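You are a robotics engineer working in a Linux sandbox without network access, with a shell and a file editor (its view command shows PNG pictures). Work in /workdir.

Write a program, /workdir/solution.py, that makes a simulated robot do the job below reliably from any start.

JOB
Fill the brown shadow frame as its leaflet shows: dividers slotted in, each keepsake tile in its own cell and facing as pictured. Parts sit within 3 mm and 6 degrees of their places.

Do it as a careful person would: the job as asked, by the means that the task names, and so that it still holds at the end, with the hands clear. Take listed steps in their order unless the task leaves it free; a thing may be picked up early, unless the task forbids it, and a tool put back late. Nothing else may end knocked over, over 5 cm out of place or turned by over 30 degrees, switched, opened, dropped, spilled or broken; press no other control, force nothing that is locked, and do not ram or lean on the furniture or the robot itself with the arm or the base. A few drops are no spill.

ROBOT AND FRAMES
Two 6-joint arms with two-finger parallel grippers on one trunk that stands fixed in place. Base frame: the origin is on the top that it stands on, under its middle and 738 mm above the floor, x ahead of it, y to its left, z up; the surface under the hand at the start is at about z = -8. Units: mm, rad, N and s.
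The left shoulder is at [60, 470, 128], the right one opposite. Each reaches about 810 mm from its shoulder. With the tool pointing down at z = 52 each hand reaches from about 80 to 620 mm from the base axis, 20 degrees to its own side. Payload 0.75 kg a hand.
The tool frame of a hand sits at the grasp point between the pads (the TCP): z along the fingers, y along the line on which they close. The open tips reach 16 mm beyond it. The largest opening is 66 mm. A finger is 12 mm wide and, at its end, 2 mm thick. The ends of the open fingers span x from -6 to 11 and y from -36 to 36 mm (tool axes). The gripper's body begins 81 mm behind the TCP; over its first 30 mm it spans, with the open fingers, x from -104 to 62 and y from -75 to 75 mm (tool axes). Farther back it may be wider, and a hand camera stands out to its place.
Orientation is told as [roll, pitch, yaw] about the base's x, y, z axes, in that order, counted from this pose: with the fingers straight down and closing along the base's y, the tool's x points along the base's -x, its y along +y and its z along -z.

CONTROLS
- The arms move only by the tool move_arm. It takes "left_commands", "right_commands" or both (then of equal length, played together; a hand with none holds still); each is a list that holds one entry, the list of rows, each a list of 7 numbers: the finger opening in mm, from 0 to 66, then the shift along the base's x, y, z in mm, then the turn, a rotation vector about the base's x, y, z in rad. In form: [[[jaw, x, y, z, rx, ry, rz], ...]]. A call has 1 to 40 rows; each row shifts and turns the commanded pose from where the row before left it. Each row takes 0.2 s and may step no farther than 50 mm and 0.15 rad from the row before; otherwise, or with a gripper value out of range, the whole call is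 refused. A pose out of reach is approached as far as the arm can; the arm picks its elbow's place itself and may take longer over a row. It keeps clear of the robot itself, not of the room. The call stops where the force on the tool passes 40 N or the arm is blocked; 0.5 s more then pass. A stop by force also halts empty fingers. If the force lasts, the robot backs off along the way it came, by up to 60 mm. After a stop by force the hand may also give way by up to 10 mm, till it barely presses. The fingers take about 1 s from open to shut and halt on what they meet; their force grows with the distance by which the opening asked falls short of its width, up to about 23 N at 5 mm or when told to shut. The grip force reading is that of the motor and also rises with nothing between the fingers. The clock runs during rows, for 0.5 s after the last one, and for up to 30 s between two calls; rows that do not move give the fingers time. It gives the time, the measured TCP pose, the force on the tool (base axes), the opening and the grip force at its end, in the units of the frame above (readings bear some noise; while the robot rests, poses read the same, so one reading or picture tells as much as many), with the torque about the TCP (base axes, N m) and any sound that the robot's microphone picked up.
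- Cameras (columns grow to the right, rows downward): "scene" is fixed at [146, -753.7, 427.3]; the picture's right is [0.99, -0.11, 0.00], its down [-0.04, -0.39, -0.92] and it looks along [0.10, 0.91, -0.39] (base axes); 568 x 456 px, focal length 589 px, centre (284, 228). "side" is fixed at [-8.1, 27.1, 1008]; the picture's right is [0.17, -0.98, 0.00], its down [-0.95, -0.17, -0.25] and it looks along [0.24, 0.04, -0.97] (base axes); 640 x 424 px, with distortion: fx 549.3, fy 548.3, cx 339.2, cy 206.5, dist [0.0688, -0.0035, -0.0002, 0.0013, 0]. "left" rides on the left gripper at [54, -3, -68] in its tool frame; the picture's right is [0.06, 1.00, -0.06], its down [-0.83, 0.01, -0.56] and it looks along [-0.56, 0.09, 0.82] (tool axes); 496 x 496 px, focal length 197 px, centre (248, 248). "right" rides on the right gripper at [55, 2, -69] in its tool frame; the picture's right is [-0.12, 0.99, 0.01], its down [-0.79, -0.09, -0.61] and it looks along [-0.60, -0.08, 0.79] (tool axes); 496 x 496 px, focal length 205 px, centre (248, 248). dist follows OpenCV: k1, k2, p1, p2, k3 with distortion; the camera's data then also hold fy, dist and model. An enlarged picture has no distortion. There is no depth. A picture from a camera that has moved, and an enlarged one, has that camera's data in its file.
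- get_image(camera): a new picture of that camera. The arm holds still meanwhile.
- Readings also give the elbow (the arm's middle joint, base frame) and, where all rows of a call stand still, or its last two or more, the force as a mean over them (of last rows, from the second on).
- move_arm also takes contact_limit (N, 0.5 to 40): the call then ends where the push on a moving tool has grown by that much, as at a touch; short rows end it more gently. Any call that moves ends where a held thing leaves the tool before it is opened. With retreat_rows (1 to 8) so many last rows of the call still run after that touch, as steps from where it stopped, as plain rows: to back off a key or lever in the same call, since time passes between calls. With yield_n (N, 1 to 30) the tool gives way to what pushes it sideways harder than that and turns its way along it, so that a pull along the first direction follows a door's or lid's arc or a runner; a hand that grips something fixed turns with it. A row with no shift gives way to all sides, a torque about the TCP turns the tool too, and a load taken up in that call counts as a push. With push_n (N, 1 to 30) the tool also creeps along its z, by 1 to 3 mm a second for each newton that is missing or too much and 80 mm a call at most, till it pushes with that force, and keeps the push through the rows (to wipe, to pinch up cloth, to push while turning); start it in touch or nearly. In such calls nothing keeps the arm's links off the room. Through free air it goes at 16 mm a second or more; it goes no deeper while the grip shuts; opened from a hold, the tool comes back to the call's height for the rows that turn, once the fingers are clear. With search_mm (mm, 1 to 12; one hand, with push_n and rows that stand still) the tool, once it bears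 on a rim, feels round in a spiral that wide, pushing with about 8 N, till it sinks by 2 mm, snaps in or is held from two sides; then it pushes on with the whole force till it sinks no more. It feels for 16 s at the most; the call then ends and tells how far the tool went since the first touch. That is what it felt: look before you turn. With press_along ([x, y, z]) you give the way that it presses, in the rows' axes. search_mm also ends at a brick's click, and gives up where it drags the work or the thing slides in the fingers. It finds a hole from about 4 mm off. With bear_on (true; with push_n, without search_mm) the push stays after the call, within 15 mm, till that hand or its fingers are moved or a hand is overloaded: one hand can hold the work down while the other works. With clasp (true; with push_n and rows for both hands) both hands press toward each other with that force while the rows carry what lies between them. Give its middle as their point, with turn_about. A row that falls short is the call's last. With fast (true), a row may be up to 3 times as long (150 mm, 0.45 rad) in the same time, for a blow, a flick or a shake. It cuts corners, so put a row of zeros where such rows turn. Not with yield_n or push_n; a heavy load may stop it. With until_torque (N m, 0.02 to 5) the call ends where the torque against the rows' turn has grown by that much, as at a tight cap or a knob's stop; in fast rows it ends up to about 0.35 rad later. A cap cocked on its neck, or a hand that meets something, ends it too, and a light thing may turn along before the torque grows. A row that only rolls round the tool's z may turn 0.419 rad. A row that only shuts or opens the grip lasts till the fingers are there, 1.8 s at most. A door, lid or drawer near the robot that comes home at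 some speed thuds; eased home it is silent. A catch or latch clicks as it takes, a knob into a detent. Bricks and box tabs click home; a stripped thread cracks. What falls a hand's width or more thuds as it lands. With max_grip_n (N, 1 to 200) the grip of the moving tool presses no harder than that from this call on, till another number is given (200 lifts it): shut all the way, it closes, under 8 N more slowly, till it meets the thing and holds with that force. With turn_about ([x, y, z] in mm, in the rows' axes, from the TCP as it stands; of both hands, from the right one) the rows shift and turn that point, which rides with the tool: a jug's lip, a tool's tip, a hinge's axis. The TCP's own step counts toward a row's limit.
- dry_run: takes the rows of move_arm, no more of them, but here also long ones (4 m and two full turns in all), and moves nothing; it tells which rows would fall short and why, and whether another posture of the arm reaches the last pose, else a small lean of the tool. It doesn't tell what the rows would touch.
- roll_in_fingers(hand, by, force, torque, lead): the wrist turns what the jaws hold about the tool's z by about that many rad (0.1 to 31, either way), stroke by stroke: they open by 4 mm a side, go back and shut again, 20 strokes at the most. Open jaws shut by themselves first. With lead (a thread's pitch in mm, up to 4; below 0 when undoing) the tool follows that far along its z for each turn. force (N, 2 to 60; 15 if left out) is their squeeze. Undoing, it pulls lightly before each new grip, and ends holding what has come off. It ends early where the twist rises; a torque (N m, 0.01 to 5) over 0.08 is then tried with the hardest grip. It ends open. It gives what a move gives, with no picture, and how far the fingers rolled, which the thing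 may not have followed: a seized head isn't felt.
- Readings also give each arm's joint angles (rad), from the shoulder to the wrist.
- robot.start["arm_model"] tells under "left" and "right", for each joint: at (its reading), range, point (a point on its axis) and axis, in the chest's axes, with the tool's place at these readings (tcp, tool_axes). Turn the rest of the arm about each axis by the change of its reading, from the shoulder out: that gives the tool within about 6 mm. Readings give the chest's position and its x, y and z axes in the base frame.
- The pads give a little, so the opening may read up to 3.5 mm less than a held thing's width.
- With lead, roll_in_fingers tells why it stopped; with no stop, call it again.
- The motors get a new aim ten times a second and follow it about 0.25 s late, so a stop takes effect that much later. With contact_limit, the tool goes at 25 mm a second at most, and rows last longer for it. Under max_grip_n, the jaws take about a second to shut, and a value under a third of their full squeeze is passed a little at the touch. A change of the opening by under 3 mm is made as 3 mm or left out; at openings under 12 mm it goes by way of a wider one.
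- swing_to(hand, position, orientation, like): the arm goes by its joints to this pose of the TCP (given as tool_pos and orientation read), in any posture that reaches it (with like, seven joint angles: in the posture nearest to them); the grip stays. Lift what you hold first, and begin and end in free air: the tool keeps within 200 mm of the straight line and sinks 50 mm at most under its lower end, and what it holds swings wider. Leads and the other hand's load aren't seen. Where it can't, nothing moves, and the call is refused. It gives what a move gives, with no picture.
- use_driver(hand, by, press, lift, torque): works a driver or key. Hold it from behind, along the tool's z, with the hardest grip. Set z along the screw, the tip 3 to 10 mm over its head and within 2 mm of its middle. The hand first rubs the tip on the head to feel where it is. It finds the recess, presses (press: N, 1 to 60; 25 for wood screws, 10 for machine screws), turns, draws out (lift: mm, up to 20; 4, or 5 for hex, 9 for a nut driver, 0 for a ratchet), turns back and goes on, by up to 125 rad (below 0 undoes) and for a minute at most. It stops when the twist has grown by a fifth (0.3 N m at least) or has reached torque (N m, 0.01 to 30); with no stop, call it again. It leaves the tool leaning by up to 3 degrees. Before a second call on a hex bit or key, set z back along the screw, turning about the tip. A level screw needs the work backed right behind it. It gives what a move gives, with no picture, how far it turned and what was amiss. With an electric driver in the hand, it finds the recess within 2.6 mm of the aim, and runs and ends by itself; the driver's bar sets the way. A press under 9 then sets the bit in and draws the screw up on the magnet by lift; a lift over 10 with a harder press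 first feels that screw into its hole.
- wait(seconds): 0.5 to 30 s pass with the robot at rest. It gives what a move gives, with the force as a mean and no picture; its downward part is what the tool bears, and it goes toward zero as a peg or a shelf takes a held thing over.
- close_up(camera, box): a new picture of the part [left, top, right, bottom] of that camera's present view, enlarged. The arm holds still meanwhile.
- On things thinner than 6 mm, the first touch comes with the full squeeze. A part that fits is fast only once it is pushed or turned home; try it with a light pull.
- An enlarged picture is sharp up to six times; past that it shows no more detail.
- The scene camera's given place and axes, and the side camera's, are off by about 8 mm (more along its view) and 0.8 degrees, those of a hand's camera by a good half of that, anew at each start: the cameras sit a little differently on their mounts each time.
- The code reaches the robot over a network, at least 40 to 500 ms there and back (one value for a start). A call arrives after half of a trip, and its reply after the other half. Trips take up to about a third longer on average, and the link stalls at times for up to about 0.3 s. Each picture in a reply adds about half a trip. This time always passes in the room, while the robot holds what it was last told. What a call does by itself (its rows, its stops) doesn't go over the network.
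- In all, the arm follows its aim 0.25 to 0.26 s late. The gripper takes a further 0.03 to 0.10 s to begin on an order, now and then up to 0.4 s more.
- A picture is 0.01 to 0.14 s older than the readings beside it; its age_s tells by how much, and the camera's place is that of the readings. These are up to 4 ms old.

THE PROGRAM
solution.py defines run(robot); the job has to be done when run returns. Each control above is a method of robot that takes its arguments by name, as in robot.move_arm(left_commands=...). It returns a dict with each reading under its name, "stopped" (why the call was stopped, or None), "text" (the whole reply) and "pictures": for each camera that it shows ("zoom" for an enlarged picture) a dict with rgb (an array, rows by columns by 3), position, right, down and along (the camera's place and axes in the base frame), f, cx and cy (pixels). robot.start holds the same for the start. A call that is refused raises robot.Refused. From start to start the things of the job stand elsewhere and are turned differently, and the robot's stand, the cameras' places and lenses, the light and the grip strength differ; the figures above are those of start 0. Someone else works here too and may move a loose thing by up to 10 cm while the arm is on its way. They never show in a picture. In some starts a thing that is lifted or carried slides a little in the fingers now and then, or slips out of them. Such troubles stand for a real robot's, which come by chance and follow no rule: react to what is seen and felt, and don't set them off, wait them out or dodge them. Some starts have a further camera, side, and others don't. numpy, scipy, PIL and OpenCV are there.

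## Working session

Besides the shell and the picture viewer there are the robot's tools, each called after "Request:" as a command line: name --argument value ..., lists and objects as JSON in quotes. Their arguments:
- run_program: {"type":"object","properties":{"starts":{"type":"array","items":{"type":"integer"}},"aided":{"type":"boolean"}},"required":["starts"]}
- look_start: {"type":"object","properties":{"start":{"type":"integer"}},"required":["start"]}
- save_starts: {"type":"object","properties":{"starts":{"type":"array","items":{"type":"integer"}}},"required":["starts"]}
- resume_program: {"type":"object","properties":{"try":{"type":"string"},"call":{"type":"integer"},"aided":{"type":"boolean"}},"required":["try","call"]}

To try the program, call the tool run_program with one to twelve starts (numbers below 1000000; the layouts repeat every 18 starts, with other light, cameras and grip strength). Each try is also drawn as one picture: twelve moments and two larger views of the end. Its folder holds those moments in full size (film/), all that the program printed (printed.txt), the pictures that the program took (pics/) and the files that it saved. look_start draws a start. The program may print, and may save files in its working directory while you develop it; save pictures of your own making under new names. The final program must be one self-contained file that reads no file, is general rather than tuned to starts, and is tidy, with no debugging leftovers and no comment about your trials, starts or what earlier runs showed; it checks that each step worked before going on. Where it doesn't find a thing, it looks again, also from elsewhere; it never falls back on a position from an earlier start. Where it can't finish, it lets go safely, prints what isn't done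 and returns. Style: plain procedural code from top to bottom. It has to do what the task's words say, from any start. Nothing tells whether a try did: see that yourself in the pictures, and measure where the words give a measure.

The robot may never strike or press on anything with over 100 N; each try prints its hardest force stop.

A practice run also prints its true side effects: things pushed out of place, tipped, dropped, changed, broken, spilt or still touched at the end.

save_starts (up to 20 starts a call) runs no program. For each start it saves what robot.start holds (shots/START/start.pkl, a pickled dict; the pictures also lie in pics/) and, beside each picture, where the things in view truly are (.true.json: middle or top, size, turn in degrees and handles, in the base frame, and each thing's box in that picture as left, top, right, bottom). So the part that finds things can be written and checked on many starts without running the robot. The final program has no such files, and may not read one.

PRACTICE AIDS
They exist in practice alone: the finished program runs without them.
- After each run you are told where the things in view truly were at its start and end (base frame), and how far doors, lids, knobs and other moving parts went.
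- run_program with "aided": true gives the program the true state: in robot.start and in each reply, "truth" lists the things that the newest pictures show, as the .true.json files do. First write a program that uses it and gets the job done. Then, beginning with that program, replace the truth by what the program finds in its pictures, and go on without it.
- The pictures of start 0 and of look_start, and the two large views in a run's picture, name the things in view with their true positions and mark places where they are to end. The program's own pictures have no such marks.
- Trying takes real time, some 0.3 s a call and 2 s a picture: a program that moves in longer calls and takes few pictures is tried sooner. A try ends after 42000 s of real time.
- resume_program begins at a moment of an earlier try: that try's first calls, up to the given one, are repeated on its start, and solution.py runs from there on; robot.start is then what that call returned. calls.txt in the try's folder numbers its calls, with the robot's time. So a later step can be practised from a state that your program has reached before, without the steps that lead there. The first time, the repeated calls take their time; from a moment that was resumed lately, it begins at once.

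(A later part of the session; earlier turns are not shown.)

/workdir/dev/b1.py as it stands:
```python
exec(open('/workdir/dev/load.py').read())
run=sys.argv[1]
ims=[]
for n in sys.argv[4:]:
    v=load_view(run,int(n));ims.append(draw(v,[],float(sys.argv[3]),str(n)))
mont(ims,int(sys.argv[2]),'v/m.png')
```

Request:
run_program --starts '[110,98,102,105,91,99,90,96,94,101,103,104]'

```text
start 110: the program ran to its end; ended at 1867 s after 909 calls; force stops 0; side effects: none; picture: runs/056_start110/film.png
truly, at the start (base frame, mm): shadow frame middle [329.0, 18.0, 7.0], turned -87.0 degrees; long divider middle [143.0, 287.0, 13.0], turned -85.0 degrees; short divider middle [238.0, 283.0, 13.0], turned 115.0 degrees; long divider middle [203.0, 270.0, 13.0], turned -89.0 degrees; short divider middle [278.0, 289.0, 13.0], turned 97.0 degrees; toy truck tile middle [160.0, 17.0, 12.0], turned -121.0 degrees; thread spool tile middle [221.0, -190.0, 15.0], turned 18.0 degrees; heart tile middle [470.0, -302.0, 11.0], turned 97.0 degrees; star tile middle [359.0, -381.0, 11.0], turned 41.0 degrees; photo block tile middle [434.0, -169.0, 11.0], turned -161.0 degrees; frame leaflet middle [554.0, 118.0, 123.0], turned -76.0 degrees; divider stand middle [218.0, 281.0, 2.0], turned -83.0 degrees; pink album page middle [288.0, -511.0, 14.0], turned -104.0 degrees
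truly, at the end (base frame, mm): shadow frame middle [329.0, 12.0, 7.0], turned -87.0 degrees; long divider middle [306.0, 11.0, 10.0], turned -87.0 degrees; short divider middle [327.0, 41.0, 10.0], turned -177.0 degrees; long divider middle [352.0, 13.0, 10.0], turned -87.0 degrees; short divider middle [331.0, -17.0, 10.0], turned -177.0 degrees; toy truck tile middle [329.0, 12.0, 17.0], turned -87.0 degrees; thread spool tile middle [371.0, 72.0, 20.0], turned -87.0 degrees; heart tile middle [379.0, -43.0, 16.0], turned -86.0 degrees; star tile middle [280.0, 68.0, 16.0], turned -87.0 degrees; photo block tile middle [286.0, -49.0, 16.0], turned -87.0 degrees; divider stand middle [216.0, 284.0, 2.0], turned -82.0 degrees; pink album page middle [288.0, -511.0, 14.0], turned -104.0 degrees; title cover middle [375.0, -534.0, 13.0], turned -104.0 degrees; yellow album page middle [463.0, -556.0, 14.0], turned -104.0 degrees; page rest middle [357.0, -607.0, 2.0], turned -104.0 degrees; back cover middle [250.0, -657.0, 30.0], turned -104.0 degrees
The frame is filled as its leaflet shows.
r loL[STOP stopped in row 6 (left hand): the h]vr loLvr loR..? shLvr stLr loL.? shL........~~~~~.....~~~~~vr shR.? shL....? heR....? spRv spL.? trR.? phR.? stR..?????????? pics 177 cpu 298

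start 98: the program ran to its end; ended at 1450 s after 624 calls; force stops 0; side effects: none; picture: runs/056_start98/film.png
truly, at the start (base frame, mm): shadow frame middle [191.0, -27.0, 8.0], turned 173.0 degrees; long divider middle [274.0, 214.0, 13.0], turned -79.0 degrees; short divider middle [334.0, 229.0, 13.0], turned 109.0 degrees; long divider middle [314.0, 220.0, 13.0], turned -79.0 degrees; short divider middle [396.0, 243.0, 13.0], turned 107.0 degrees; toy truck tile middle [350.0, -161.0, 12.0], turned 120.0 degrees; thread spool tile middle [384.0, -390.0, 15.0], turned -48.0 degrees; heart tile middle [57.0, -152.0, 11.0], turned 45.0 degrees; star tile middle [174.0, -291.0, 11.0], turned -94.0 degrees; photo block tile middle [304.0, -255.0, 11.0], turned 109.0 degrees; divider stand middle [338.0, 226.0, 2.0], turned -73.0 degrees; frame leaflet middle [570.0, 74.0, 116.0], turned -82.0 degrees; pink album page middle [316.0, -533.0, 14.0], turned -124.0 degrees; title cover middle [387.0, -581.0, 12.0], turned -124.0 degrees
truly, at the end (base frame, mm): shadow frame middle [189.0, -29.0, 8.0], turned 173.0 degrees; long divider middle [191.0, -7.0, 10.0], turned -7.0 degrees; short divider middle [160.0, -26.0, 10.0], turned 83.0 degrees; long divider middle [186.0, -52.0, 10.0], turned -7.0 degrees; short divider middle [217.0, -32.0, 10.0], turned 83.0 degrees; toy truck tile middle [188.0, -30.0, 17.0], turned 173.0 degrees; thread spool tile middle [239.0, -80.0, 20.0], turned -7.0 degrees; heart tile middle [126.0, -68.0, 16.0], turned 173.0 degrees; star tile middle [250.0, 10.0, 16.0], turned 173.0 degrees; photo block tile middle [138.0, 22.0, 16.0], turned 173.0 degrees; pink album page middle [316.0, -533.0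, 14.0], turned -124.0 degrees; divider stand middle [331.0, 230.0, 2.0], turned -72.0 degrees; title cover middle [387.0, -581.0, 12.0], turned -124.0 degrees; page rest middle [346.0, -641.0, 2.0], turned -124.0 degrees; back cover middle [234.0, -653.0, 30.0], turned -124.0 degrees; yellow album page middle [458.0, -630.0, 14.0], turned -124.0 degrees
The frame is filled as its leaflet shows.
r shLvr stLr loL.? stLr loL.? shL..~~? shR.? heR.? spR.? trR.? phR.? stR.?????????? pics 126 cpu 205

start 102: the program ran to its end; ended at 1311 s after 676 calls; force stops 0; side effects: none; picture: runs/056_start102/film.png
truly, at the start (base frame, mm): shadow frame middle [334.0, 45.0, 6.0], turned -80.0 degrees; long divider middle [111.0, 236.0, 11.0], turned -86.0 degrees; short divider middle [183.0, 237.0, 11.0], turned -94.0 degrees; long divider middle [144.0, 237.0, 11.0], turned -80.0 degrees; short divider middle [221.0, 243.0, 11.0], turned 100.0 degrees; toy truck tile middle [408.0, -264.0, 10.0], turned 118.0 degrees; thread spool tile middle [171.0, -303.0, 13.0], turned 135.0 degrees; heart tile middle [309.0, -116.0, 9.0], turned 53.0 degrees; star tile middle [317.0, -333.0, 9.0], turned 106.0 degrees; photo block tile middle [107.0, 57.0, 9.0], turned -82.0 degrees; frame leaflet middle [535.0, 55.0, 118.0], turned -78.0 degrees; divider stand middle [164.0, 233.0, 0.0], turned -80.0 degrees; pink album page middle [352.0, -524.0, 12.0], turned -115.0 degrees; title cover middle [431.0, -562.0, 11.0], turned -115.0 degrees
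truly, at the end (base frame, mm): shadow frame middle [326.0, 41.0, 6.0], turned -80.0 degrees; long divider middle [347.0, 45.0, 8.0], turned -80.0 degrees; short divider middle [321.0, 68.0, 8.0], turned 10.0 degrees; long divider middle [304.0, 37.0, 8.0], turned -80.0 degrees; short divider middle [330.0, 14.0, 8.0], turned -170.0 degrees; toy truck tile middle [326.0, 41.0, 15.0], turned -80.0 degrees; thread spool tile middle [359.0, 102.0, 17.0], turned -80.0 degrees; heart tile middle [377.0, -6.0, 14.0], turned -80.0 degrees; star tile middle [273.0, 89.0, 14.0], turned -81.0 degrees; photo block tile middle [292.0, -20.0, 14.0], turned -80.0 degrees; pink album page middle [352.0, -524.0, 12.0], turned -115.0 degrees; divider stand middle [158.0, 232.0, 0.0], turned -79.0 degrees; title cover middle [431.0, -562.0, 11.0], turned -115.0 degrees; back cover middle [292.0, -649.0, 28.0], turned -115.0 degrees; page rest middle [402.0, -625.0, 1.0], turned -115.0 degrees; yellow album page middle [511.0, -600.0, 12.0], turned -115.0 degrees
The frame is filled as its leaflet shows.
r shLvr loL....? stLr loL.? shL.? shL.? heR.? spRv spL spL.? trR.? phR.? stR.?????????? pics 135 cpu 203

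start 105: the program ran to its end; ended at 2902 s after 1861 calls; force stops 0; side effects: tray star was dropped, not set down; picture: runs/056_start105/film.png
truly, at the start (base frame, mm): shadow frame middle [214.0, 82.0, 5.0], turned -174.0 degrees; long divider middle [163.0, 283.0, 11.0], turned -52.0 degrees; short divider middle [215.0, 324.0, 11.0], turned 126.0 degrees; long divider middle [195.0, 307.0, 11.0], turned -52.0 degrees; short divider middle [254.0, 360.0, 11.0], turned 144.0 degrees; toy truck tile middle [205.0, -72.0, 10.0], turned -20.0 degrees; thread spool tile middle [289.0, -132.0, 12.0], turned 3.0 degrees; heart tile middle [53.0, -170.0, 9.0], turned -102.0 degrees; star tile middle [361.0, -49.0, 9.0], turned 144.0 degrees; photo block tile middle [375.0, -163.0, 9.0], turned 0.0 degrees; frame leaflet middle [498.0, 127.0, 124.0], turned -73.0 degrees; divider stand middle [208.0, 323.0, 0.0], turned -52.0 degrees
truly, at the end (base frame, mm): shadow frame middle [164.0, 67.0, 5.0], turned -169.0 degrees; long divider middle [161.0, 89.0, 8.0], turned 11.0 degrees; short divider middle [192.0, 73.0, 8.0], turned -79.0 degrees; long divider middle [169.0, 46.0, 8.0], turned 11.0 degrees; short divider middle [137.0, 62.0, 8.0], turned 100.0 degrees; toy truck tile middle [164.0, 67.0, 15.0], turned -169.0 degrees; thread spool tile middle [228.0, 34.0, 17.0], turned 11.0 degrees; heart tile middle [117.0, 13.0, 14.0], turned -170.0 degrees; star tile middle [214.0, 127.0, 28.0], turned -79.0 degrees; photo block tile middle [101.0, 100.0, 14.0], turned -170.0 degrees; title cover middle [325.0, -467.0, 10.0], turned -49.0 degrees; yellow album page middle [400.0, -402.0, 11.0], turned -49.0 degrees; divider stand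 middle [206.0, 322.0, 0.0], turned -53.0 degrees; pink album page middle [250.0, -531.0, 11.0], turned -49.0 degrees; page rest middle [372.0, -521.0, 0.0], turned -49.0 degrees; teal album page middle [419.0, -576.0, 11.0], turned -49.0 degrees
Not in the frame: star tile.
r shLvr shLvr loL.? loL.? shL.? shL.~? heR.? spR..? trL.? phRv phL.? stL.rrrrr[HEARD : thud, thud, thud]r????????? pics 457 cpu 490

start 91: the program ran to its end; ended at 1238 s after 674 calls; force stops 0; side effects: none; picture: runs/056_start91/film.png
truly, at the start (base frame, mm): shadow frame middle [194.0, 36.0, 14.0], turned 14.0 degrees; long divider middle [177.0, 243.0, 19.0], turned -57.0 degrees; short divider middle [250.0, 290.0, 20.0], turned 123.0 degrees; long divider middle [213.0, 266.0, 19.0], turned -57.0 degrees; short divider middle [286.0, 313.0, 20.0], turned 136.0 degrees; toy truck tile middle [322.0, -186.0, 18.0], turned 9.0 degrees; thread spool tile middle [354.0, -294.0, 21.0], turned 73.0 degrees; heart tile middle [247.0, -330.0, 17.0], turned -117.0 degrees; star tile middle [411.0, -23.0, 17.0], turned -47.0 degrees; photo block tile middle [504.0, -176.0, 17.0], turned -15.0 degrees; divider stand middle [231.0, 278.0, 8.0], turned -57.0 degrees; frame leaflet middle [547.0, 76.0, 123.0], turned -77.0 degrees
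truly, at the end (base frame, mm): shadow frame middle [193.0, 33.0, 14.0], turned 14.0 degrees; long divider middle [198.0, 10.0, 16.0], turned 14.0 degrees; short divider middle [162.0, 26.0, 16.0], turned 104.0 degrees; long divider middle [186.0, 56.0, 16.0], turned 14.0 degrees; short divider middle [222.0, 40.0, 16.0], turned 104.0 degrees; toy truck tile middle [192.0, 33.0, 24.0], turned 13.0 degrees; thread spool tile middle [120.0, 66.0, 27.0], turned -166.0 degrees; heart tile middle [241.0, 94.0, 23.0], turned 14.0 degrees; star tile middle [143.0, -29.0, 23.0], turned 13.0 degrees; photo block tile middle [263.0, 1.0, 23.0], turned 14.0 degrees; divider stand middle [230.0, 277.0, 8.0], turned -57.0 degrees; pink album page middle [375.0, -518.0, 18.0], turned -94.0 degrees; title cover middle [472.0, -525.0, 16.0], turned -94.0 degrees; page rest middle [466.0, -604.0, 7.0], turned -94.0 degrees; back cover middle [365.0, -676.0, 34.0], turned -94.0 degrees; yellow album page middle [568.0, -531.0, 18.0], turned -94.0 degrees
The frame is filled as its leaflet shows.
r shLvr loL.? loL.? shL.? shR..? heR..? spR.? trR.? phR phR..? stR.~?????????? pics 140 cpu 191

start 99: the program ran to its end; ended at 985 s after 540 calls; force stops 0; side effects: none; picture: runs/056_start99/film.png
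truly, at the start (base frame, mm): shadow frame middle [217.0, 81.0, 11.0], turned -86.0 degrees; long divider middle [172.0, 261.0, 16.0], turned -76.0 degrees; short divider middle [244.0, 279.0, 16.0], turned 104.0 degrees; long divider middle [192.0, 265.0, 16.0], turned -77.0 degrees; short divider middle [280.0, 288.0, 16.0], turned 104.0 degrees; toy truck tile middle [369.0, -119.0, 15.0], turned 70.0 degrees; thread spool tile middle [100.0, -49.0, 18.0], turned 0.0 degrees; heart tile middle [388.0, -245.0, 14.0], turned -5.0 degrees; star tile middle [256.0, -189.0, 14.0], turned 161.0 degrees; photo block tile middle [318.0, -397.0, 14.0], turned 6.0 degrees; frame leaflet middle [520.0, 153.0, 124.0], turned -90.0 degrees; divider stand middle [226.0, 274.0, 6.0], turned -76.0 degrees
truly, at the end (base frame, mm): shadow frame middle [202.0, 82.0, 11.0], turned -81.0 degrees; long divider middle [223.0, 86.0, 13.0], turned -81.0 degrees; short divider middle [198.0, 109.0, 13.0], turned -171.0 degrees; long divider middle [182.0, 79.0, 13.0], turned -81.0 degrees; short divider middle [207.0, 56.0, 13.0], turned -171.0 degrees; toy truck tile middle [203.0, 82.0, 20.0], turned -81.0 degrees; thread spool tile middle [234.0, 142.0, 22.0], turned -81.0 degrees; heart tile middle [253.0, 36.0, 19.0], turned -81.0 degrees; star tile middle [153.0, 128.0, 19.0], turned -81.0 degrees; photo block tile middle [169.0, 23.0, 19.0], turned -81.0 degrees; divider stand middle [225.0, 275.0, 6.0], turned -76.0 degrees; title cover middle [358.0, -554.0, 15.0], turned -80.0 degrees; pink album page middle [262.0, -572.0, 16.0], turned -80.0 degrees; yellow album page middle [453.0, -537.0, 16.0], turned -80.0 degrees; frame leaflet middle [520.0, 153.0, 124.0],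 turned -90.0 degrees; page rest middle [371.0, -625.0, 6.0], turned -80.0 degrees
The frame is filled as its leaflet shows.
r loL.? loL.? shL.? shL.? heR.? spL.? trR[STOP stopped in row 5 (right hand): the ]v trL.? phR.~? stR...~r?????????? pics 117 cpu 161

start 90: the program ran to its end; ended at 1195 s after 578 calls; force stops 0; side effects: none; picture: runs/056_start90/film.png
truly, at the start (base frame, mm): shadow frame middle [232.0, -112.0, 6.0], turned 130.0 degrees; long divider middle [255.0, 340.0, 11.0], turned -110.0 degrees; short divider middle [314.0, 314.0, 11.0], turned 73.0 degrees; long divider middle [295.0, 317.0, 11.0], turned -114.0 degrees; short divider middle [353.0, 302.0, 11.0], turned 73.0 degrees; toy truck tile middle [160.0, 180.0, 10.0], turned 142.0 degrees; thread spool tile middle [314.0, 130.0, 13.0], turned 77.0 degrees; heart tile middle [429.0, -220.0, 9.0], turned -64.0 degrees; star tile middle [345.0, 40.0, 9.0], turned 77.0 degrees; photo block tile middle [304.0, -237.0, 9.0], turned 66.0 degrees; divider stand middle [295.0, 320.0, 0.0], turned -107.0 degrees; frame leaflet middle [553.0, 166.0, 120.0], turned -75.0 degrees
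truly, at the end (base frame, mm): shadow frame middle [229.0, -115.0, 6.0], turned 128.0 degrees; long divider middle [247.0, -101.0, 8.0], turned -52.0 degrees; short divider middle [247.0, -137.0, 8.0], turned 39.0 degrees; long divider middle [211.0, -129.0, 8.0], turned 129.0 degrees; short divider middle [211.0, -93.0, 8.0], turned -142.0 degrees; toy truck tile middle [228.0, -115.0, 15.0], turned 129.0 degrees; thread spool tile middle [229.0, -188.0, 18.0], turned -51.0 degrees; heart tile middle [158.0, -99.0, 14.0], turned 129.0 degrees; star tile middle [300.0, -132.0, 14.0], turned 128.0 degrees; photo block tile middle [229.0, -43.0, 14.0], turned 128.0 degrees; title cover middle [355.0, -459.0, 10.0], turned -75.0 degrees; divider stand middle [292.0, 321.0, 0.0], turned -108.0 degrees; pink album page middle [269.0, -482.0, 11.0], turned -75.0 degrees; yellow album page middle [441.0, -435.0, 11.0], turned -75.0 degrees; page rest middle [373.0, -526.0, 0.0], turned -75.0 degrees; frame leaflet middle [553.0, 166.0, 120.0], turned -75.0 degrees
The frame is filled as its leaflet shows.
r loL.? loL.? shLvr shR..? shL.? heR.? spLv spR.? trL..? phR.? stR.?????????? pics 119 cpu 171

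start 96: the program ran to its end; ended at 1397 s after 690 calls; force stops 0; side effects: none; picture: runs/056_start96/film.png
truly, at the start (base frame, mm): shadow frame middle [188.0, 58.0, 4.0], turned 124.0 degrees; long divider middle [6.0, 254.0, -7.0], turned -66.0 degrees; short divider middle [113.0, 284.0, 9.0], turned 93.0 degrees; long divider middle [59.0, 286.0, 9.0], turned -70.0 degrees; short divider middle [149.0, 295.0, 9.0], turned 107.0 degrees; toy truck tile middle [258.0, -308.0, 8.0], turned -27.0 degrees; thread spool tile middle [227.0, -89.0, 10.0], turned -53.0 degrees; heart tile middle [116.0, -88.0, 7.0], turned 169.0 degrees; star tile middle [58.0, -337.0, 7.0], turned -91.0 degrees; photo block tile middle [257.0, -220.0, 7.0], turned -180.0 degrees; frame leaflet middle [461.0, 68.0, 119.0], turned -66.0 degrees; divider stand middle [95.0, 279.0, -1.0], turned -73.0 degrees
truly, at the end (base frame, mm): shadow frame middle [188.0, 53.0, 4.0], turned 126.0 degrees; long divider middle [171.0, 41.0, 6.0], turned 126.0 degrees; short divider middle [203.0, 32.0, 6.0], turned 36.0 degrees; long divider middle [204.0, 65.0, 6.0], turned -54.0 degrees; short divider middle [172.0, 75.0, 6.0], turned 36.0 degrees; toy truck tile middle [187.0, 53.0, 12.0], turned 125.0 degrees; thread spool tile middle [184.0, -15.0, 15.0], turned -54.0 degrees; heart tile middle [123.0, 72.0, 12.0], turned 125.0 degrees; star tile middle [252.0, 35.0, 12.0], turned 126.0 degrees; photo block tile middle [190.0, 121.0, 12.0], turned 126.0 degrees; pink album page middle [291.0, -515.0, 10.0], turned -81.0 degrees; title cover middle [385.0, -501.0, 9.0], turned -81.0 degrees; yellow album page middle [480.0, -486.0, 10.0], turned -81.0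 degrees; divider stand middle [95.0, 279.0, -1.0], turned -73.0 degrees; page rest middle [396.0, -574.0, -1.0], turned -81.0 degrees; back cover middle [313.0, -661.0, 26.0], turned -81.0 degrees
The frame is filled as its leaflet shows.
r loL...? loL.? shL.? shL.? heR heR.? spR.? trR.? phR.....? stRv stR.?????????? pics 131 cpu 166

start 94: the program ran to its end; ended at 1335 s after 634 calls; force stops 0; side effects: none; picture: runs/056_start94/film.png
truly, at the start (base frame, mm): shadow frame middle [246.0, 50.0, 14.0], turned 10.0 degrees; long divider middle [121.0, 327.0, 1.0], turned -116.0 degrees; short divider middle [232.0, 268.0, 20.0], turned 62.0 degrees; long divider middle [173.0, 304.0, 20.0], turned -114.0 degrees; short divider middle [269.0, 248.0, 20.0], turned 62.0 degrees; toy truck tile middle [323.0, -209.0, 19.0], turned 23.0 degrees; thread spool tile middle [226.0, -309.0, 22.0], turned 119.0 degrees; heart tile middle [211.0, -207.0, 18.0], turned 151.0 degrees; star tile middle [313.0, -71.0, 18.0], turned -83.0 degrees; photo block tile middle [351.0, -367.0, 18.0], turned 76.0 degrees; divider stand middle [213.0, 278.0, 8.0], turned -118.0 degrees; frame leaflet middle [534.0, 16.0, 123.0], turned -78.0 degrees
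truly, at the end (base frame, mm): shadow frame middle [244.0, 50.0, 14.0], turned 11.0 degrees; long divider middle [240.0, 73.0, 17.0], turned -169.0 degrees; short divider middle [274.0, 55.0, 17.0], turned 101.0 degrees; long divider middle [249.0, 26.0, 17.0], turned 11.0 degrees; short divider middle [214.0, 44.0, 17.0], turned 101.0 degrees; toy truck tile middle [243.0, 50.0, 24.0], turned 11.0 degrees; thread spool tile middle [175.0, 86.0, 27.0], turned -169.0 degrees; heart tile middle [296.0, 108.0, 23.0], turned 11.0 degrees; star tile middle [193.0, -10.0, 23.0], turned 11.0 degrees; photo block tile middle [312.0, 15.0, 23.0], turned 11.0 degrees; pink album page middle [277.0, -488.0, 19.0], turned -94.0 degrees; divider stand middle [215.0, 277.0, 8.0], turned -118.0 degrees; title cover middle [373.0, -494.0, 18.0], turned -94.0 degrees; yellow album page middle [470.0, -499.0, 19.0], turned -94.0 degrees; page rest middle [369.0, -564.0, 8.0], turned -94.0 degrees; back cover middle [268.0, -629.0, 35.0], turned -94.0 degrees
The frame is filled as its leaflet shows.
r loL.? loL.? shL..~? shL.? heRv heLrv heLv heL.? spR.? trR..? phR.? stR.?????????? pics 125 cpu 165

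start 101: the program ran to its end; ended at 1202 s after 581 calls; force stops 0; side effects: none; picture: runs/056_start101/film.png
truly, at the start (base frame, mm): shadow frame middle [281.0, 55.0, 5.0], turned 84.0 degrees; long divider middle [239.0, 337.0, 11.0], turned -117.0 degrees; short divider middle [329.0, 302.0, 11.0], turned -133.0 degrees; long divider middle [277.0, 318.0, 11.0], turned -117.0 degrees; short divider middle [367.0, 283.0, 11.0], turned -131.0 degrees; toy truck tile middle [212.0, -218.0, 10.0], turned -86.0 degrees; thread spool tile middle [335.0, -334.0, 13.0], turned -58.0 degrees; heart tile middle [355.0, -160.0, 9.0], turned 152.0 degrees; star tile middle [293.0, -263.0, 9.0], turned 162.0 degrees; photo block tile middle [83.0, -66.0, 9.0], turned 169.0 degrees; frame leaflet middle [544.0, 112.0, 116.0], turned -87.0 degrees; divider stand middle [310.0, 312.0, 0.0], turned -117.0 degrees
truly, at the end (base frame, mm): shadow frame middle [276.0, 54.0, 5.0], turned 84.0 degrees; long divider middle [300.0, 52.0, 8.0], turned -96.0 degrees; short divider middle [280.0, 84.0, 8.0], turned 174.0 degrees; long divider middle [252.0, 57.0, 8.0], turned -96.0 degrees; short divider middle [273.0, 24.0, 8.0], turned 174.0 degrees; toy truck tile middle [275.0, 55.0, 15.0], turned 84.0 degrees; thread spool tile middle [221.0, -2.0, 18.0], turned -96.0 degrees; heart tile middle [235.0, 120.0, 14.0], turned 84.0 degrees; star tile middle [316.0, -12.0, 14.0], turned 84.0 degrees; photo block tile middle [331.0, 109.0, 14.0], turned 84.0 degrees; divider stand middle [310.0, 312.0, 0.0], turned -117.0 degrees; pink album page middle [238.0, -503.0, 11.0], turned -101.0 degrees; title cover middle [333.0, -523.0, 9.0],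 turned -101.0 degrees; yellow album page middle [429.0, -542.0, 11.0], turned -101.0 degrees; page rest middle [320.0, -592.0, 0.0], turned -101.0 degrees; back cover middle [210.0, -642.0, 27.0], turned -101.0 degrees
The frame is filled as its leaflet shows.
r loL.? loL.~? shL.? shL..? heRv heL.? spR.? trRv trL.? phL.? stR.?????????? pics 116 cpu 157

start 103: the program ran to its end; ended at 1170 s after 556 calls; force stops 0; side effects: none; picture: runs/056_start103/film.png
truly, at the start (base frame, mm): shadow frame middle [328.0, 3.0, 13.0], turned -84.0 degrees; long divider middle [192.0, 247.0, 18.0], turned -54.0 degrees; short divider middle [248.0, 295.0, 18.0], turned -58.0 degrees; long divider middle [220.0, 269.0, 18.0], turned -54.0 degrees; short divider middle [269.0, 308.0, 18.0], turned 125.0 degrees; toy truck tile middle [373.0, -226.0, 17.0], turned 67.0 degrees; thread spool tile middle [137.0, -175.0, 20.0], turned 97.0 degrees; heart tile middle [486.0, -289.0, 16.0], turned 136.0 degrees; star tile middle [149.0, -55.0, 16.0], turned 94.0 degrees; photo block tile middle [282.0, -379.0, 16.0], turned -94.0 degrees; frame leaflet middle [519.0, 87.0, 128.0], turned -84.0 degrees; divider stand middle [220.0, 274.0, 7.0], turned -55.0 degrees
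truly, at the end (base frame, mm): shadow frame middle [326.0, 1.0, 13.0], turned -84.0 degrees; long divider middle [303.0, -1.0, 15.0], turned -84.0 degrees; short divider middle [322.0, 30.0, 15.0], turned 6.0 degrees; long divider middle [348.0, 4.0, 15.0], turned -84.0 degrees; short divider middle [328.0, -27.0, 15.0], turned -174.0 degrees; toy truck tile middle [326.0, 1.0, 22.0], turned -84.0 degrees; thread spool tile middle [364.0, 63.0, 25.0], turned 96.0 degrees; heart tile middle [376.0, -50.0, 21.0], turned -86.0 degrees; star tile middle [275.0, 53.0, 21.0], turned -84.0 degrees; photo block tile middle [286.0, -60.0, 21.0], turned -85.0 degrees; pink album page middle [326.0, -504.0, 17.0], turned -108.0 degrees; divider stand middle [220.0, 274.0, 7.0], turned -55.0 degrees; title cover middle [413.0, -533.0, 16.0], turned -108.0 degrees; page rest middle [388.0, -607.0, 7.0], turned -108.0 degrees; back cover middle [277.0, -652.0, 33.0], turned -108.0 degrees; yellow album page middle [500.0, -562.0, 17.0], turned -108.0 degrees
The frame is filled as its leaflet shows.
r loL....? loL.? shL..? shL.? heR...? spR.? trR.? phR.? stL.?????????? pics 118 cpu 161

start 104: the program ran to its end; ended at 1254 s after 572 calls; force stops 0; side effects: none; picture: runs/056_start104/film.png
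truly, at the start (base frame, mm): shadow frame middle [173.0, 32.0, 13.0], turned -5.0 degrees; long divider middle [109.0, 289.0, 19.0], turned -101.0 degrees; short divider middle [151.0, 244.0, 19.0], turned 72.0 degrees; long divider middle [136.0, 262.0, 19.0], turned -106.0 degrees; short divider middle [192.0, 230.0, 19.0], turned 72.0 degrees; toy truck tile middle [264.0, -168.0, 18.0], turned -178.0 degrees; thread spool tile middle [378.0, 92.0, 21.0], turned 80.0 degrees; heart tile middle [111.0, -173.0, 17.0], turned 166.0 degrees; star tile middle [263.0, -355.0, 17.0], turned -13.0 degrees; photo block tile middle [394.0, -148.0, 17.0], turned -80.0 degrees; pink album page middle [349.0, -491.0, 17.0], turned -93.0 degrees; title cover middle [440.0, -496.0, 16.0], turned -93.0 degrees; yellow album page middle [530.0, -500.0, 17.0], turned -93.0 degrees; page rest middle [436.0, -572.0, 7.0], turned -93.0 degrees; back cover middle [342.0, -643.0, 33.0], turned -93.0 degrees; teal album page middle [432.0, -648.0, 17.0], turned -93.0 degrees
truly, at the end (base frame, mm): shadow frame middle [169.0, 32.0, 13.0], turned -5.0 degrees; long divider middle [171.0, 56.0, 16.0], turned -5.0 degrees; short divider middle [139.0, 35.0, 16.0], turned 85.0 degrees; long divider middle [167.0, 8.0, 16.0], turned -5.0 degrees; short divider middle [200.0, 29.0, 16.0], turned 85.0 degrees; toy truck tile middle [169.0, 31.0, 23.0], turned -5.0 degrees; thread spool tile middle [112.0, 87.0, 26.0], turned -5.0 degrees; heart tile middle [234.0, 75.0, 22.0], turned -6.0 degrees; star tile middle [103.0, -11.0, 22.0], turned -5.0 degrees; photo block tile middle [225.0, -22.0, 22.0], turned -5.0 degrees; pink album page middle [349.0, -491.0, 17.0], turned -93.0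 degrees; title cover middle [440.0, -496.0, 16.0], turned -93.0 degrees; divider stand middle [125.0, 251.0, 7.0], turned -106.0 degrees; page rest middle [436.0, -572.0, 7.0], turned -93.0 degrees; yellow album page middle [530.0, -500.0, 17.0], turned -93.0 degrees; back cover middle [342.0, -643.0, 33.0], turned -93.0 degrees
The frame is filled as its leaflet shows.
r loL.~? loL.? shL.? shL.? heRv heL.? spL.? trR.? phR phR.? stR.?????????? pics 122 cpu 163
```

```bash
cd /workdir && grep -A400 "pick star" runs/056_start105/log.txt | cut -c1-140 | uniq -w 14 -c | head -70; grep -A60 "pick star" runs/056_start99/log.txt | cut -c1-140 | head -42
```

```text
      1 == pick star left 1.2 [  0.37   1.13  36.9   22.44  -0.   178.6 ]
      1 hover 113 0.83 285 [-1.77 -0.27  0.42  0.06  0.82  0.07]
      1 shut 26.7 27.6 [ 0.05 -0.33  0.03 -0.    0.   -0.  ]
      1     hold 114 [0.08 0.7 ] 181 [-1.91  0.61  3.92 -0.28 -0.1   3.79]
      1     frame 115 0.79 269 [-0.43 -1.8  -1.89  0.16 -0.24 -0.06]
      1     frame 116 0.78 170 [-0.43 -0.24  0.11 -0.22  0.26 -0.16]
      1     hold 116 [0.77 0.79] 173 [ 0.15 -0.23 -0.06 -0.45 -0.25  0.14]
      1   sight [-0.67 -0.88 26.81  0.33 -0.08  0.44] held [-1.97  0.61  3.96 -0.28 -0.04  3.79]
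      1   peck [0. 0.] 2 [ 0.41  0.13 24.92  0.12  0.01 -0.19]
      1     frame 117 0.7 116 [ 0.17 -0.03 -0.23 -0.09 -0.08  0.11]
      1     hold 117 [0.73 0.74] 142 [ 0.07 -0.28  0.05 -0.49 -0.02  0.33]
      1   sight [ 0.08 -0.69 16.66  0.23  0.16 -0.01] held [-1.97  0.61  3.96 -0.28 -0.04  3.79]
      1   sink 0 [-0.26 -0.61 10.39  0.29  0.27 -0.01] [ 0.4 -0.2  1.1]
      1   sink 0 [-0.19 -0.67  3.56  0.16  0.31  0.02] [-0.3  0.3  1. ]
      1   sink 0 [ 0.25  0.44 -0.36  0.27  0.21 -0.26] [0.5 0.8 3.7]
      1     frame 118 0.14 725 [ 4.75  1.47  1.26  0.07 -0.01 -0.33]
      5 relocate frame 120 0.34268516302108765 0.1425233644859813 [-121.53    3.53    1.46   -0.05    0.09  -28.23]
      1 HEARD : thud, thud, thud
      1 relocate frame 122 0.6127665042877197 0.88 [50.47 12.78  1.44 -0.14  0.02  4.64]
      1     frame 123 0.79 816 [-0.89  0.63  0.3   0.21 -0.06  0.18]
      1     frame 124 0.79 770 [ 0.77 -0.81 -0.44 -0.36  0.07 -0.22]
      1 seated? star 123 [0.24 0.29 0.28 0.06] [ 2.61 -1.19  2.32  0.13  3.45  2.34]
      1 tile star 125 (0.29, 349, array([208.26, 122.63,  11.83,  -9.1 , -21.38, -55.61]))
      1 tile star 134 (0.25, 333, array([ 207.58,  125.13,    5.65,   -2.44,    1.89, -146.93]))
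      1 tile star 135 (0.59, 269, array([ 229.6 ,   32.96,   -8.22,    0.67,    0.19, -169.13]))
      1 tile star 136 (0.36, 219, array([ 357.86, -386.89,   -6.07,   -0.05,   -0.24,  130.62]))
      1 tile star 137 None
      1 no route left [356.09 116.66 277.2 ] [269.55 135.52 272.88]
      2 no route right [ 343.61 -117.59  281.63] [ 258.5  -137.    279.97]
      1 tile star 143 (0.27, 215, array([210.94, 129.31,  12.67,   3.57, -11.72, -78.72]))
      1 tile star 144 (0.19, 243, array([ 355.48, -381.92,   -9.42,    0.02,    0.41,  113.51]))
      1 tile star 145 (0.61, 267, array([229.75,  33.14,  -8.08,   0.18,  -0.7 ,  10.98]))
      1 tile star 146 None
      1 tile star 155 (0.27, 260, array([ 210.54,  126.79,   -5.93,    3.22,    3.72, -142.77]))
      1 tile star 156 (0.61, 267, array([ 229.34,   32.94,   -8.02,    0.57,    0.11, -169.21]))
      1 tile star 157 (0.36, 217, array([ 357.25, -386.81,   -5.55,   -0.1 ,   -0.32,  130.67]))
      1 tile star 158 (0.19, 263, array([ 353.18, -374.08,   -8.59,    0.17,    0.03,  102.62]))
      1 tile star 167 (0.24, 344, array([ 211.02,  120.83,    3.12,    8.89,  -28.72, -133.53]))
      1 tile star 168 (0.59, 270, array([ 229.59,   33.  ,   -8.51,    1.29,    0.63, -169.14]))
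      1 tile star 169 (0.35, 223, array([ 357.6 , -386.74,   -5.72,   -0.25,   -0.24,  130.7 ]))
      1 tile star 170 None
      1 no route left [353.72 114.18 276.63] [269.55 135.52 272.88]
      2 no route right [ 345.66 -117.08  280.96] [ 258.5  -137.    279.97]
      1 tile star 176 (0.26, 337, array([ 210.78,  123.25,   10.27,    7.64,  -28.98, -147.86]))
      1 tile star 177 None
      1 tile star 178 (0.61, 181, array([229.75,  33.68,   6.14,  -1.64,  -9.31,  10.24]))
      1 tile star 179 None
      1 tile star 188 (0.25, 214, array([ 210.56,  127.29,    5.96,   11.95,   -3.43, -145.83]))
      1 tile star 189 (0.61, 276, array([ 229.74,   33.19,   -8.59,    0.54,    0.14, -169.24]))
      1 tile star 190 (0.33, 249, array([ 363.27, -381.78,   -5.19,    0.01,   -0.23,  130.71]))
      1 tile star 191 (0.2, 268, array([ 353.08, -374.26,   -8.92,    0.19,   -0.06,  102.37]))
      1 tile star 200 (0.27, 343, array([ 209.72,  119.8 ,    5.81,    4.5 ,  -35.25, -132.72]))
      1 tile star 201 (0.59, 271, array([ 229.77,   33.06,   -8.29,    0.58,    0.09, -169.22]))
      1 tile star 202 None
      1 tile star 203 None
      1 no route left [356.24 116.46 277.14] [269.55 135.52 272.88]
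      2 no route right [ 344.55 -117.58  281.68] [ 258.5  -137.    279.97]
      1 tile star 209 (0.25, 331, array([ 208.23,  125.38,    3.9 ,   -0.88,    1.67, -149.28]))
      1 tile star 210 None
      1 tile star 211 (0.58, 270, array([229.76,  32.99,  -8.62,   0.16,  -0.91,  10.86]))
      1 tile star 212 None
      1 tile star 221 (0.25, 325, array([211.98, 133.67,   0.07,  19.46,  -7.5 , -43.25]))
      1 tile star 222 (0.57, 232, array([228.17,  33.51,   8.75,   0.18,  -2.26,  10.54]))
      1 tile star 223 None
      1 tile star 224 (0.14, 272, array([ 349.87, -375.93,   -7.94,   -0.07,    0.07,  107.76]))
      1 tile star 233 (0.24, 253, array([ 211.37,  127.86,    3.01,   12.57,    3.85, -149.68]))
      1 tile star 234 (0.59, 243, array([ 228.  ,   31.92,   10.46,    6.54,    2.37, -168.8 ]))
      1 tile star 235 None
      1 tile star 236 None
      1 no route left [357.17 116.15 279.95] [269.55 135.52 272.88]
== pick star right 1.4 [  0.37   1.07  35.13  22.44  -0.   178.6 ]
hover 104 0.82 284 [-0.82 -0.34 -0.11  0.03  0.65  0.05]
shut 25.5 26.1 [ 0.29 -1.04 -0.64 -0.   -0.   -0.  ]
    hold 105 [0.15 0.69] 184 [ 0.66  0.63  0.57 -0.37 -0.83 -0.19]
    frame 106 0.79 246 [ 0.84 -0.46  0.05 -0.02  0.52 -0.21]
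    frame 107 0.81 207 [-0.1  -0.32 -0.24 -0.01  0.15 -0.24]
    hold 107 [0.85 0.86] 161 [ 0.15  0.04 -0.01  0.09 -0.05 -0.18]
  sight [ 0.84 -0.42 26.54  0.17 -0.14  0.35] held [ 0.23  0.63  0.02 -0.37 -0.84 -0.19]
  peck [0. 0.] 5 [ 0.04 -0.04 24.07 -0.01 -0.11  0.05]
    frame 108 0.82 160 [-0.22  0.02 -0.11 -0.08  0.31 -0.06]
    hold 108 [0.85 0.95] 147 [-0.53 -0.1   0.25 -0.18  1.48  0.24]
  sight [-1.08 -0.23 16.53 -0.    1.3   0.3 ] held [-0.31  0.53  0.26 -0.55  0.64  0.05]
  peck [0. 0.] 6 [ 0.   -0.35 22.55 -0.   -0.13 -0.16]
    frame 109 0.79 171 [ 0.32 -0.03  0.08 -0.03 -0.08  0.05]
    hold 109 [0.86 0.82] 176 [ 0.2  -0.   -0.1   0.09 -0.5  -0.03]
  sight [-1.42  0.12 17.64  0.21  0.28 -0.28] held [-0.31  0.53  0.26 -0.55  0.64  0.05]
  peck [0. 0.] 0 [-0.39  0.12 23.71  0.02 -0.06  0.07]
    frame 110 0.79 157 [ 0.1   0.03 -0.01  0.01  0.02  0.07]
    hold 110 [0.94 0.94] 144 [ 0.07 -0.03 -0.02 -0.05 -0.16  0.15]
  sight [-0.15  0.06 15.97  0.03  0.01 -0.01] held [-0.31  0.53  0.26 -0.55  0.64  0.05]
  sink 0 [-0.13  0.28 11.2   0.02  0.15 -0.09] [-0.5  0.2  0.2]
  sink 0 [-0.48  0.46  6.9   0.02  0.15 -0.07] [ 0.6 -0.5  1. ]
  sink 0 [ 0.12  0.18  2.12  0.01  0.04 -0.16] [-0.2 -0.2  1.2]
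  sink 1 [ 0.26  0.04  0.42  0.02  0.15 -0.15] [-0.6  0.9  0.4]
    frame 111 0.53 656 [-4.38 -5.45  0.62 -0.21 -0.48  4.74]
relocate frame 113 0.6536087989807129 0.9667553191489362 [ -4.34 -12.72   0.61  -0.3   -0.23   4.64]
    frame 114 0.83 619 [ 0.6  -0.19 -0.14  0.04 -0.26  0.07]
    frame 115 0.82 849 [-0.45  0.54 -0.47 -0.47  0.2  -0.09]
seated? star 114 [0.87 0.87 0.88 0.16] [ 0.17 -0.38 -0.33 -0.13  0.52 -0.  ]
    frame 116 0.87 716 [-0.08  0.1   0.15 -0.28  0.2  -0.07]
    frame 117 0.87 854 [-0.8   0.59 -0.61  0.02  0.09  0.  ]
seated? long 116 [0.99 0.99 1.   0.99] [ 0.08  0.04 -0.55  0.2   0.01  0.  ]
seated? long 116 [0.99 0.99 0.99 0.99] [ 0.54  0.23 -0.29  0.11  0.05  0.2 ]
seated? short 116 [0.94 0.99 0.93 0.94] [ 0.17 -0.19 -0.07  0.3  -0.02  0.03]
seated? short 116 [0.9  0.92 0.92 0.9 ] [-0.17 -0.29  0.06 -0.05  0.06 -0.11]
seated? heart 116 [0.72 0.8  0.78 0.72] [ 0.23  0.94  0.43  0.79 -0.65  0.01]
seated? spool 116 [0.89 0.87 0.82 0.89] [ 0.91  1.71  1.19  0.39 -0.36  0.29]
seated? truck 116 [0.7 0.7 0.7 0.7] [ 0.29  0.57 -0.19 -0.11 -0.95 -0.11]
seated? photo 116 [0.86 0.86 0.86 0.86] [ 0.19 -0.71 -0.68 -0.02  0.21 -0.02]
seated? star 116 [0.9 0.9 0.9 0.9] [ 0.09 -0.42 -0.21 -0.17  0.53  0.05]
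```

```bash
cd /workdir && python3 dev/b1.py runs/056_start105 4 0.75 114 117 118 119 120 121 122 125; cp v/m.png v/m1.png; python3 dev/b1.py runs/056_start99 4 0.75 105 110 111 112; python3 -c "
import cv2,numpy as np
cv2.imwrite('v/m.png',np.vstack([cv2.imread('v/m1.png'),cv2.imread('v/m.png')]))"
```

```text
(no output)
```

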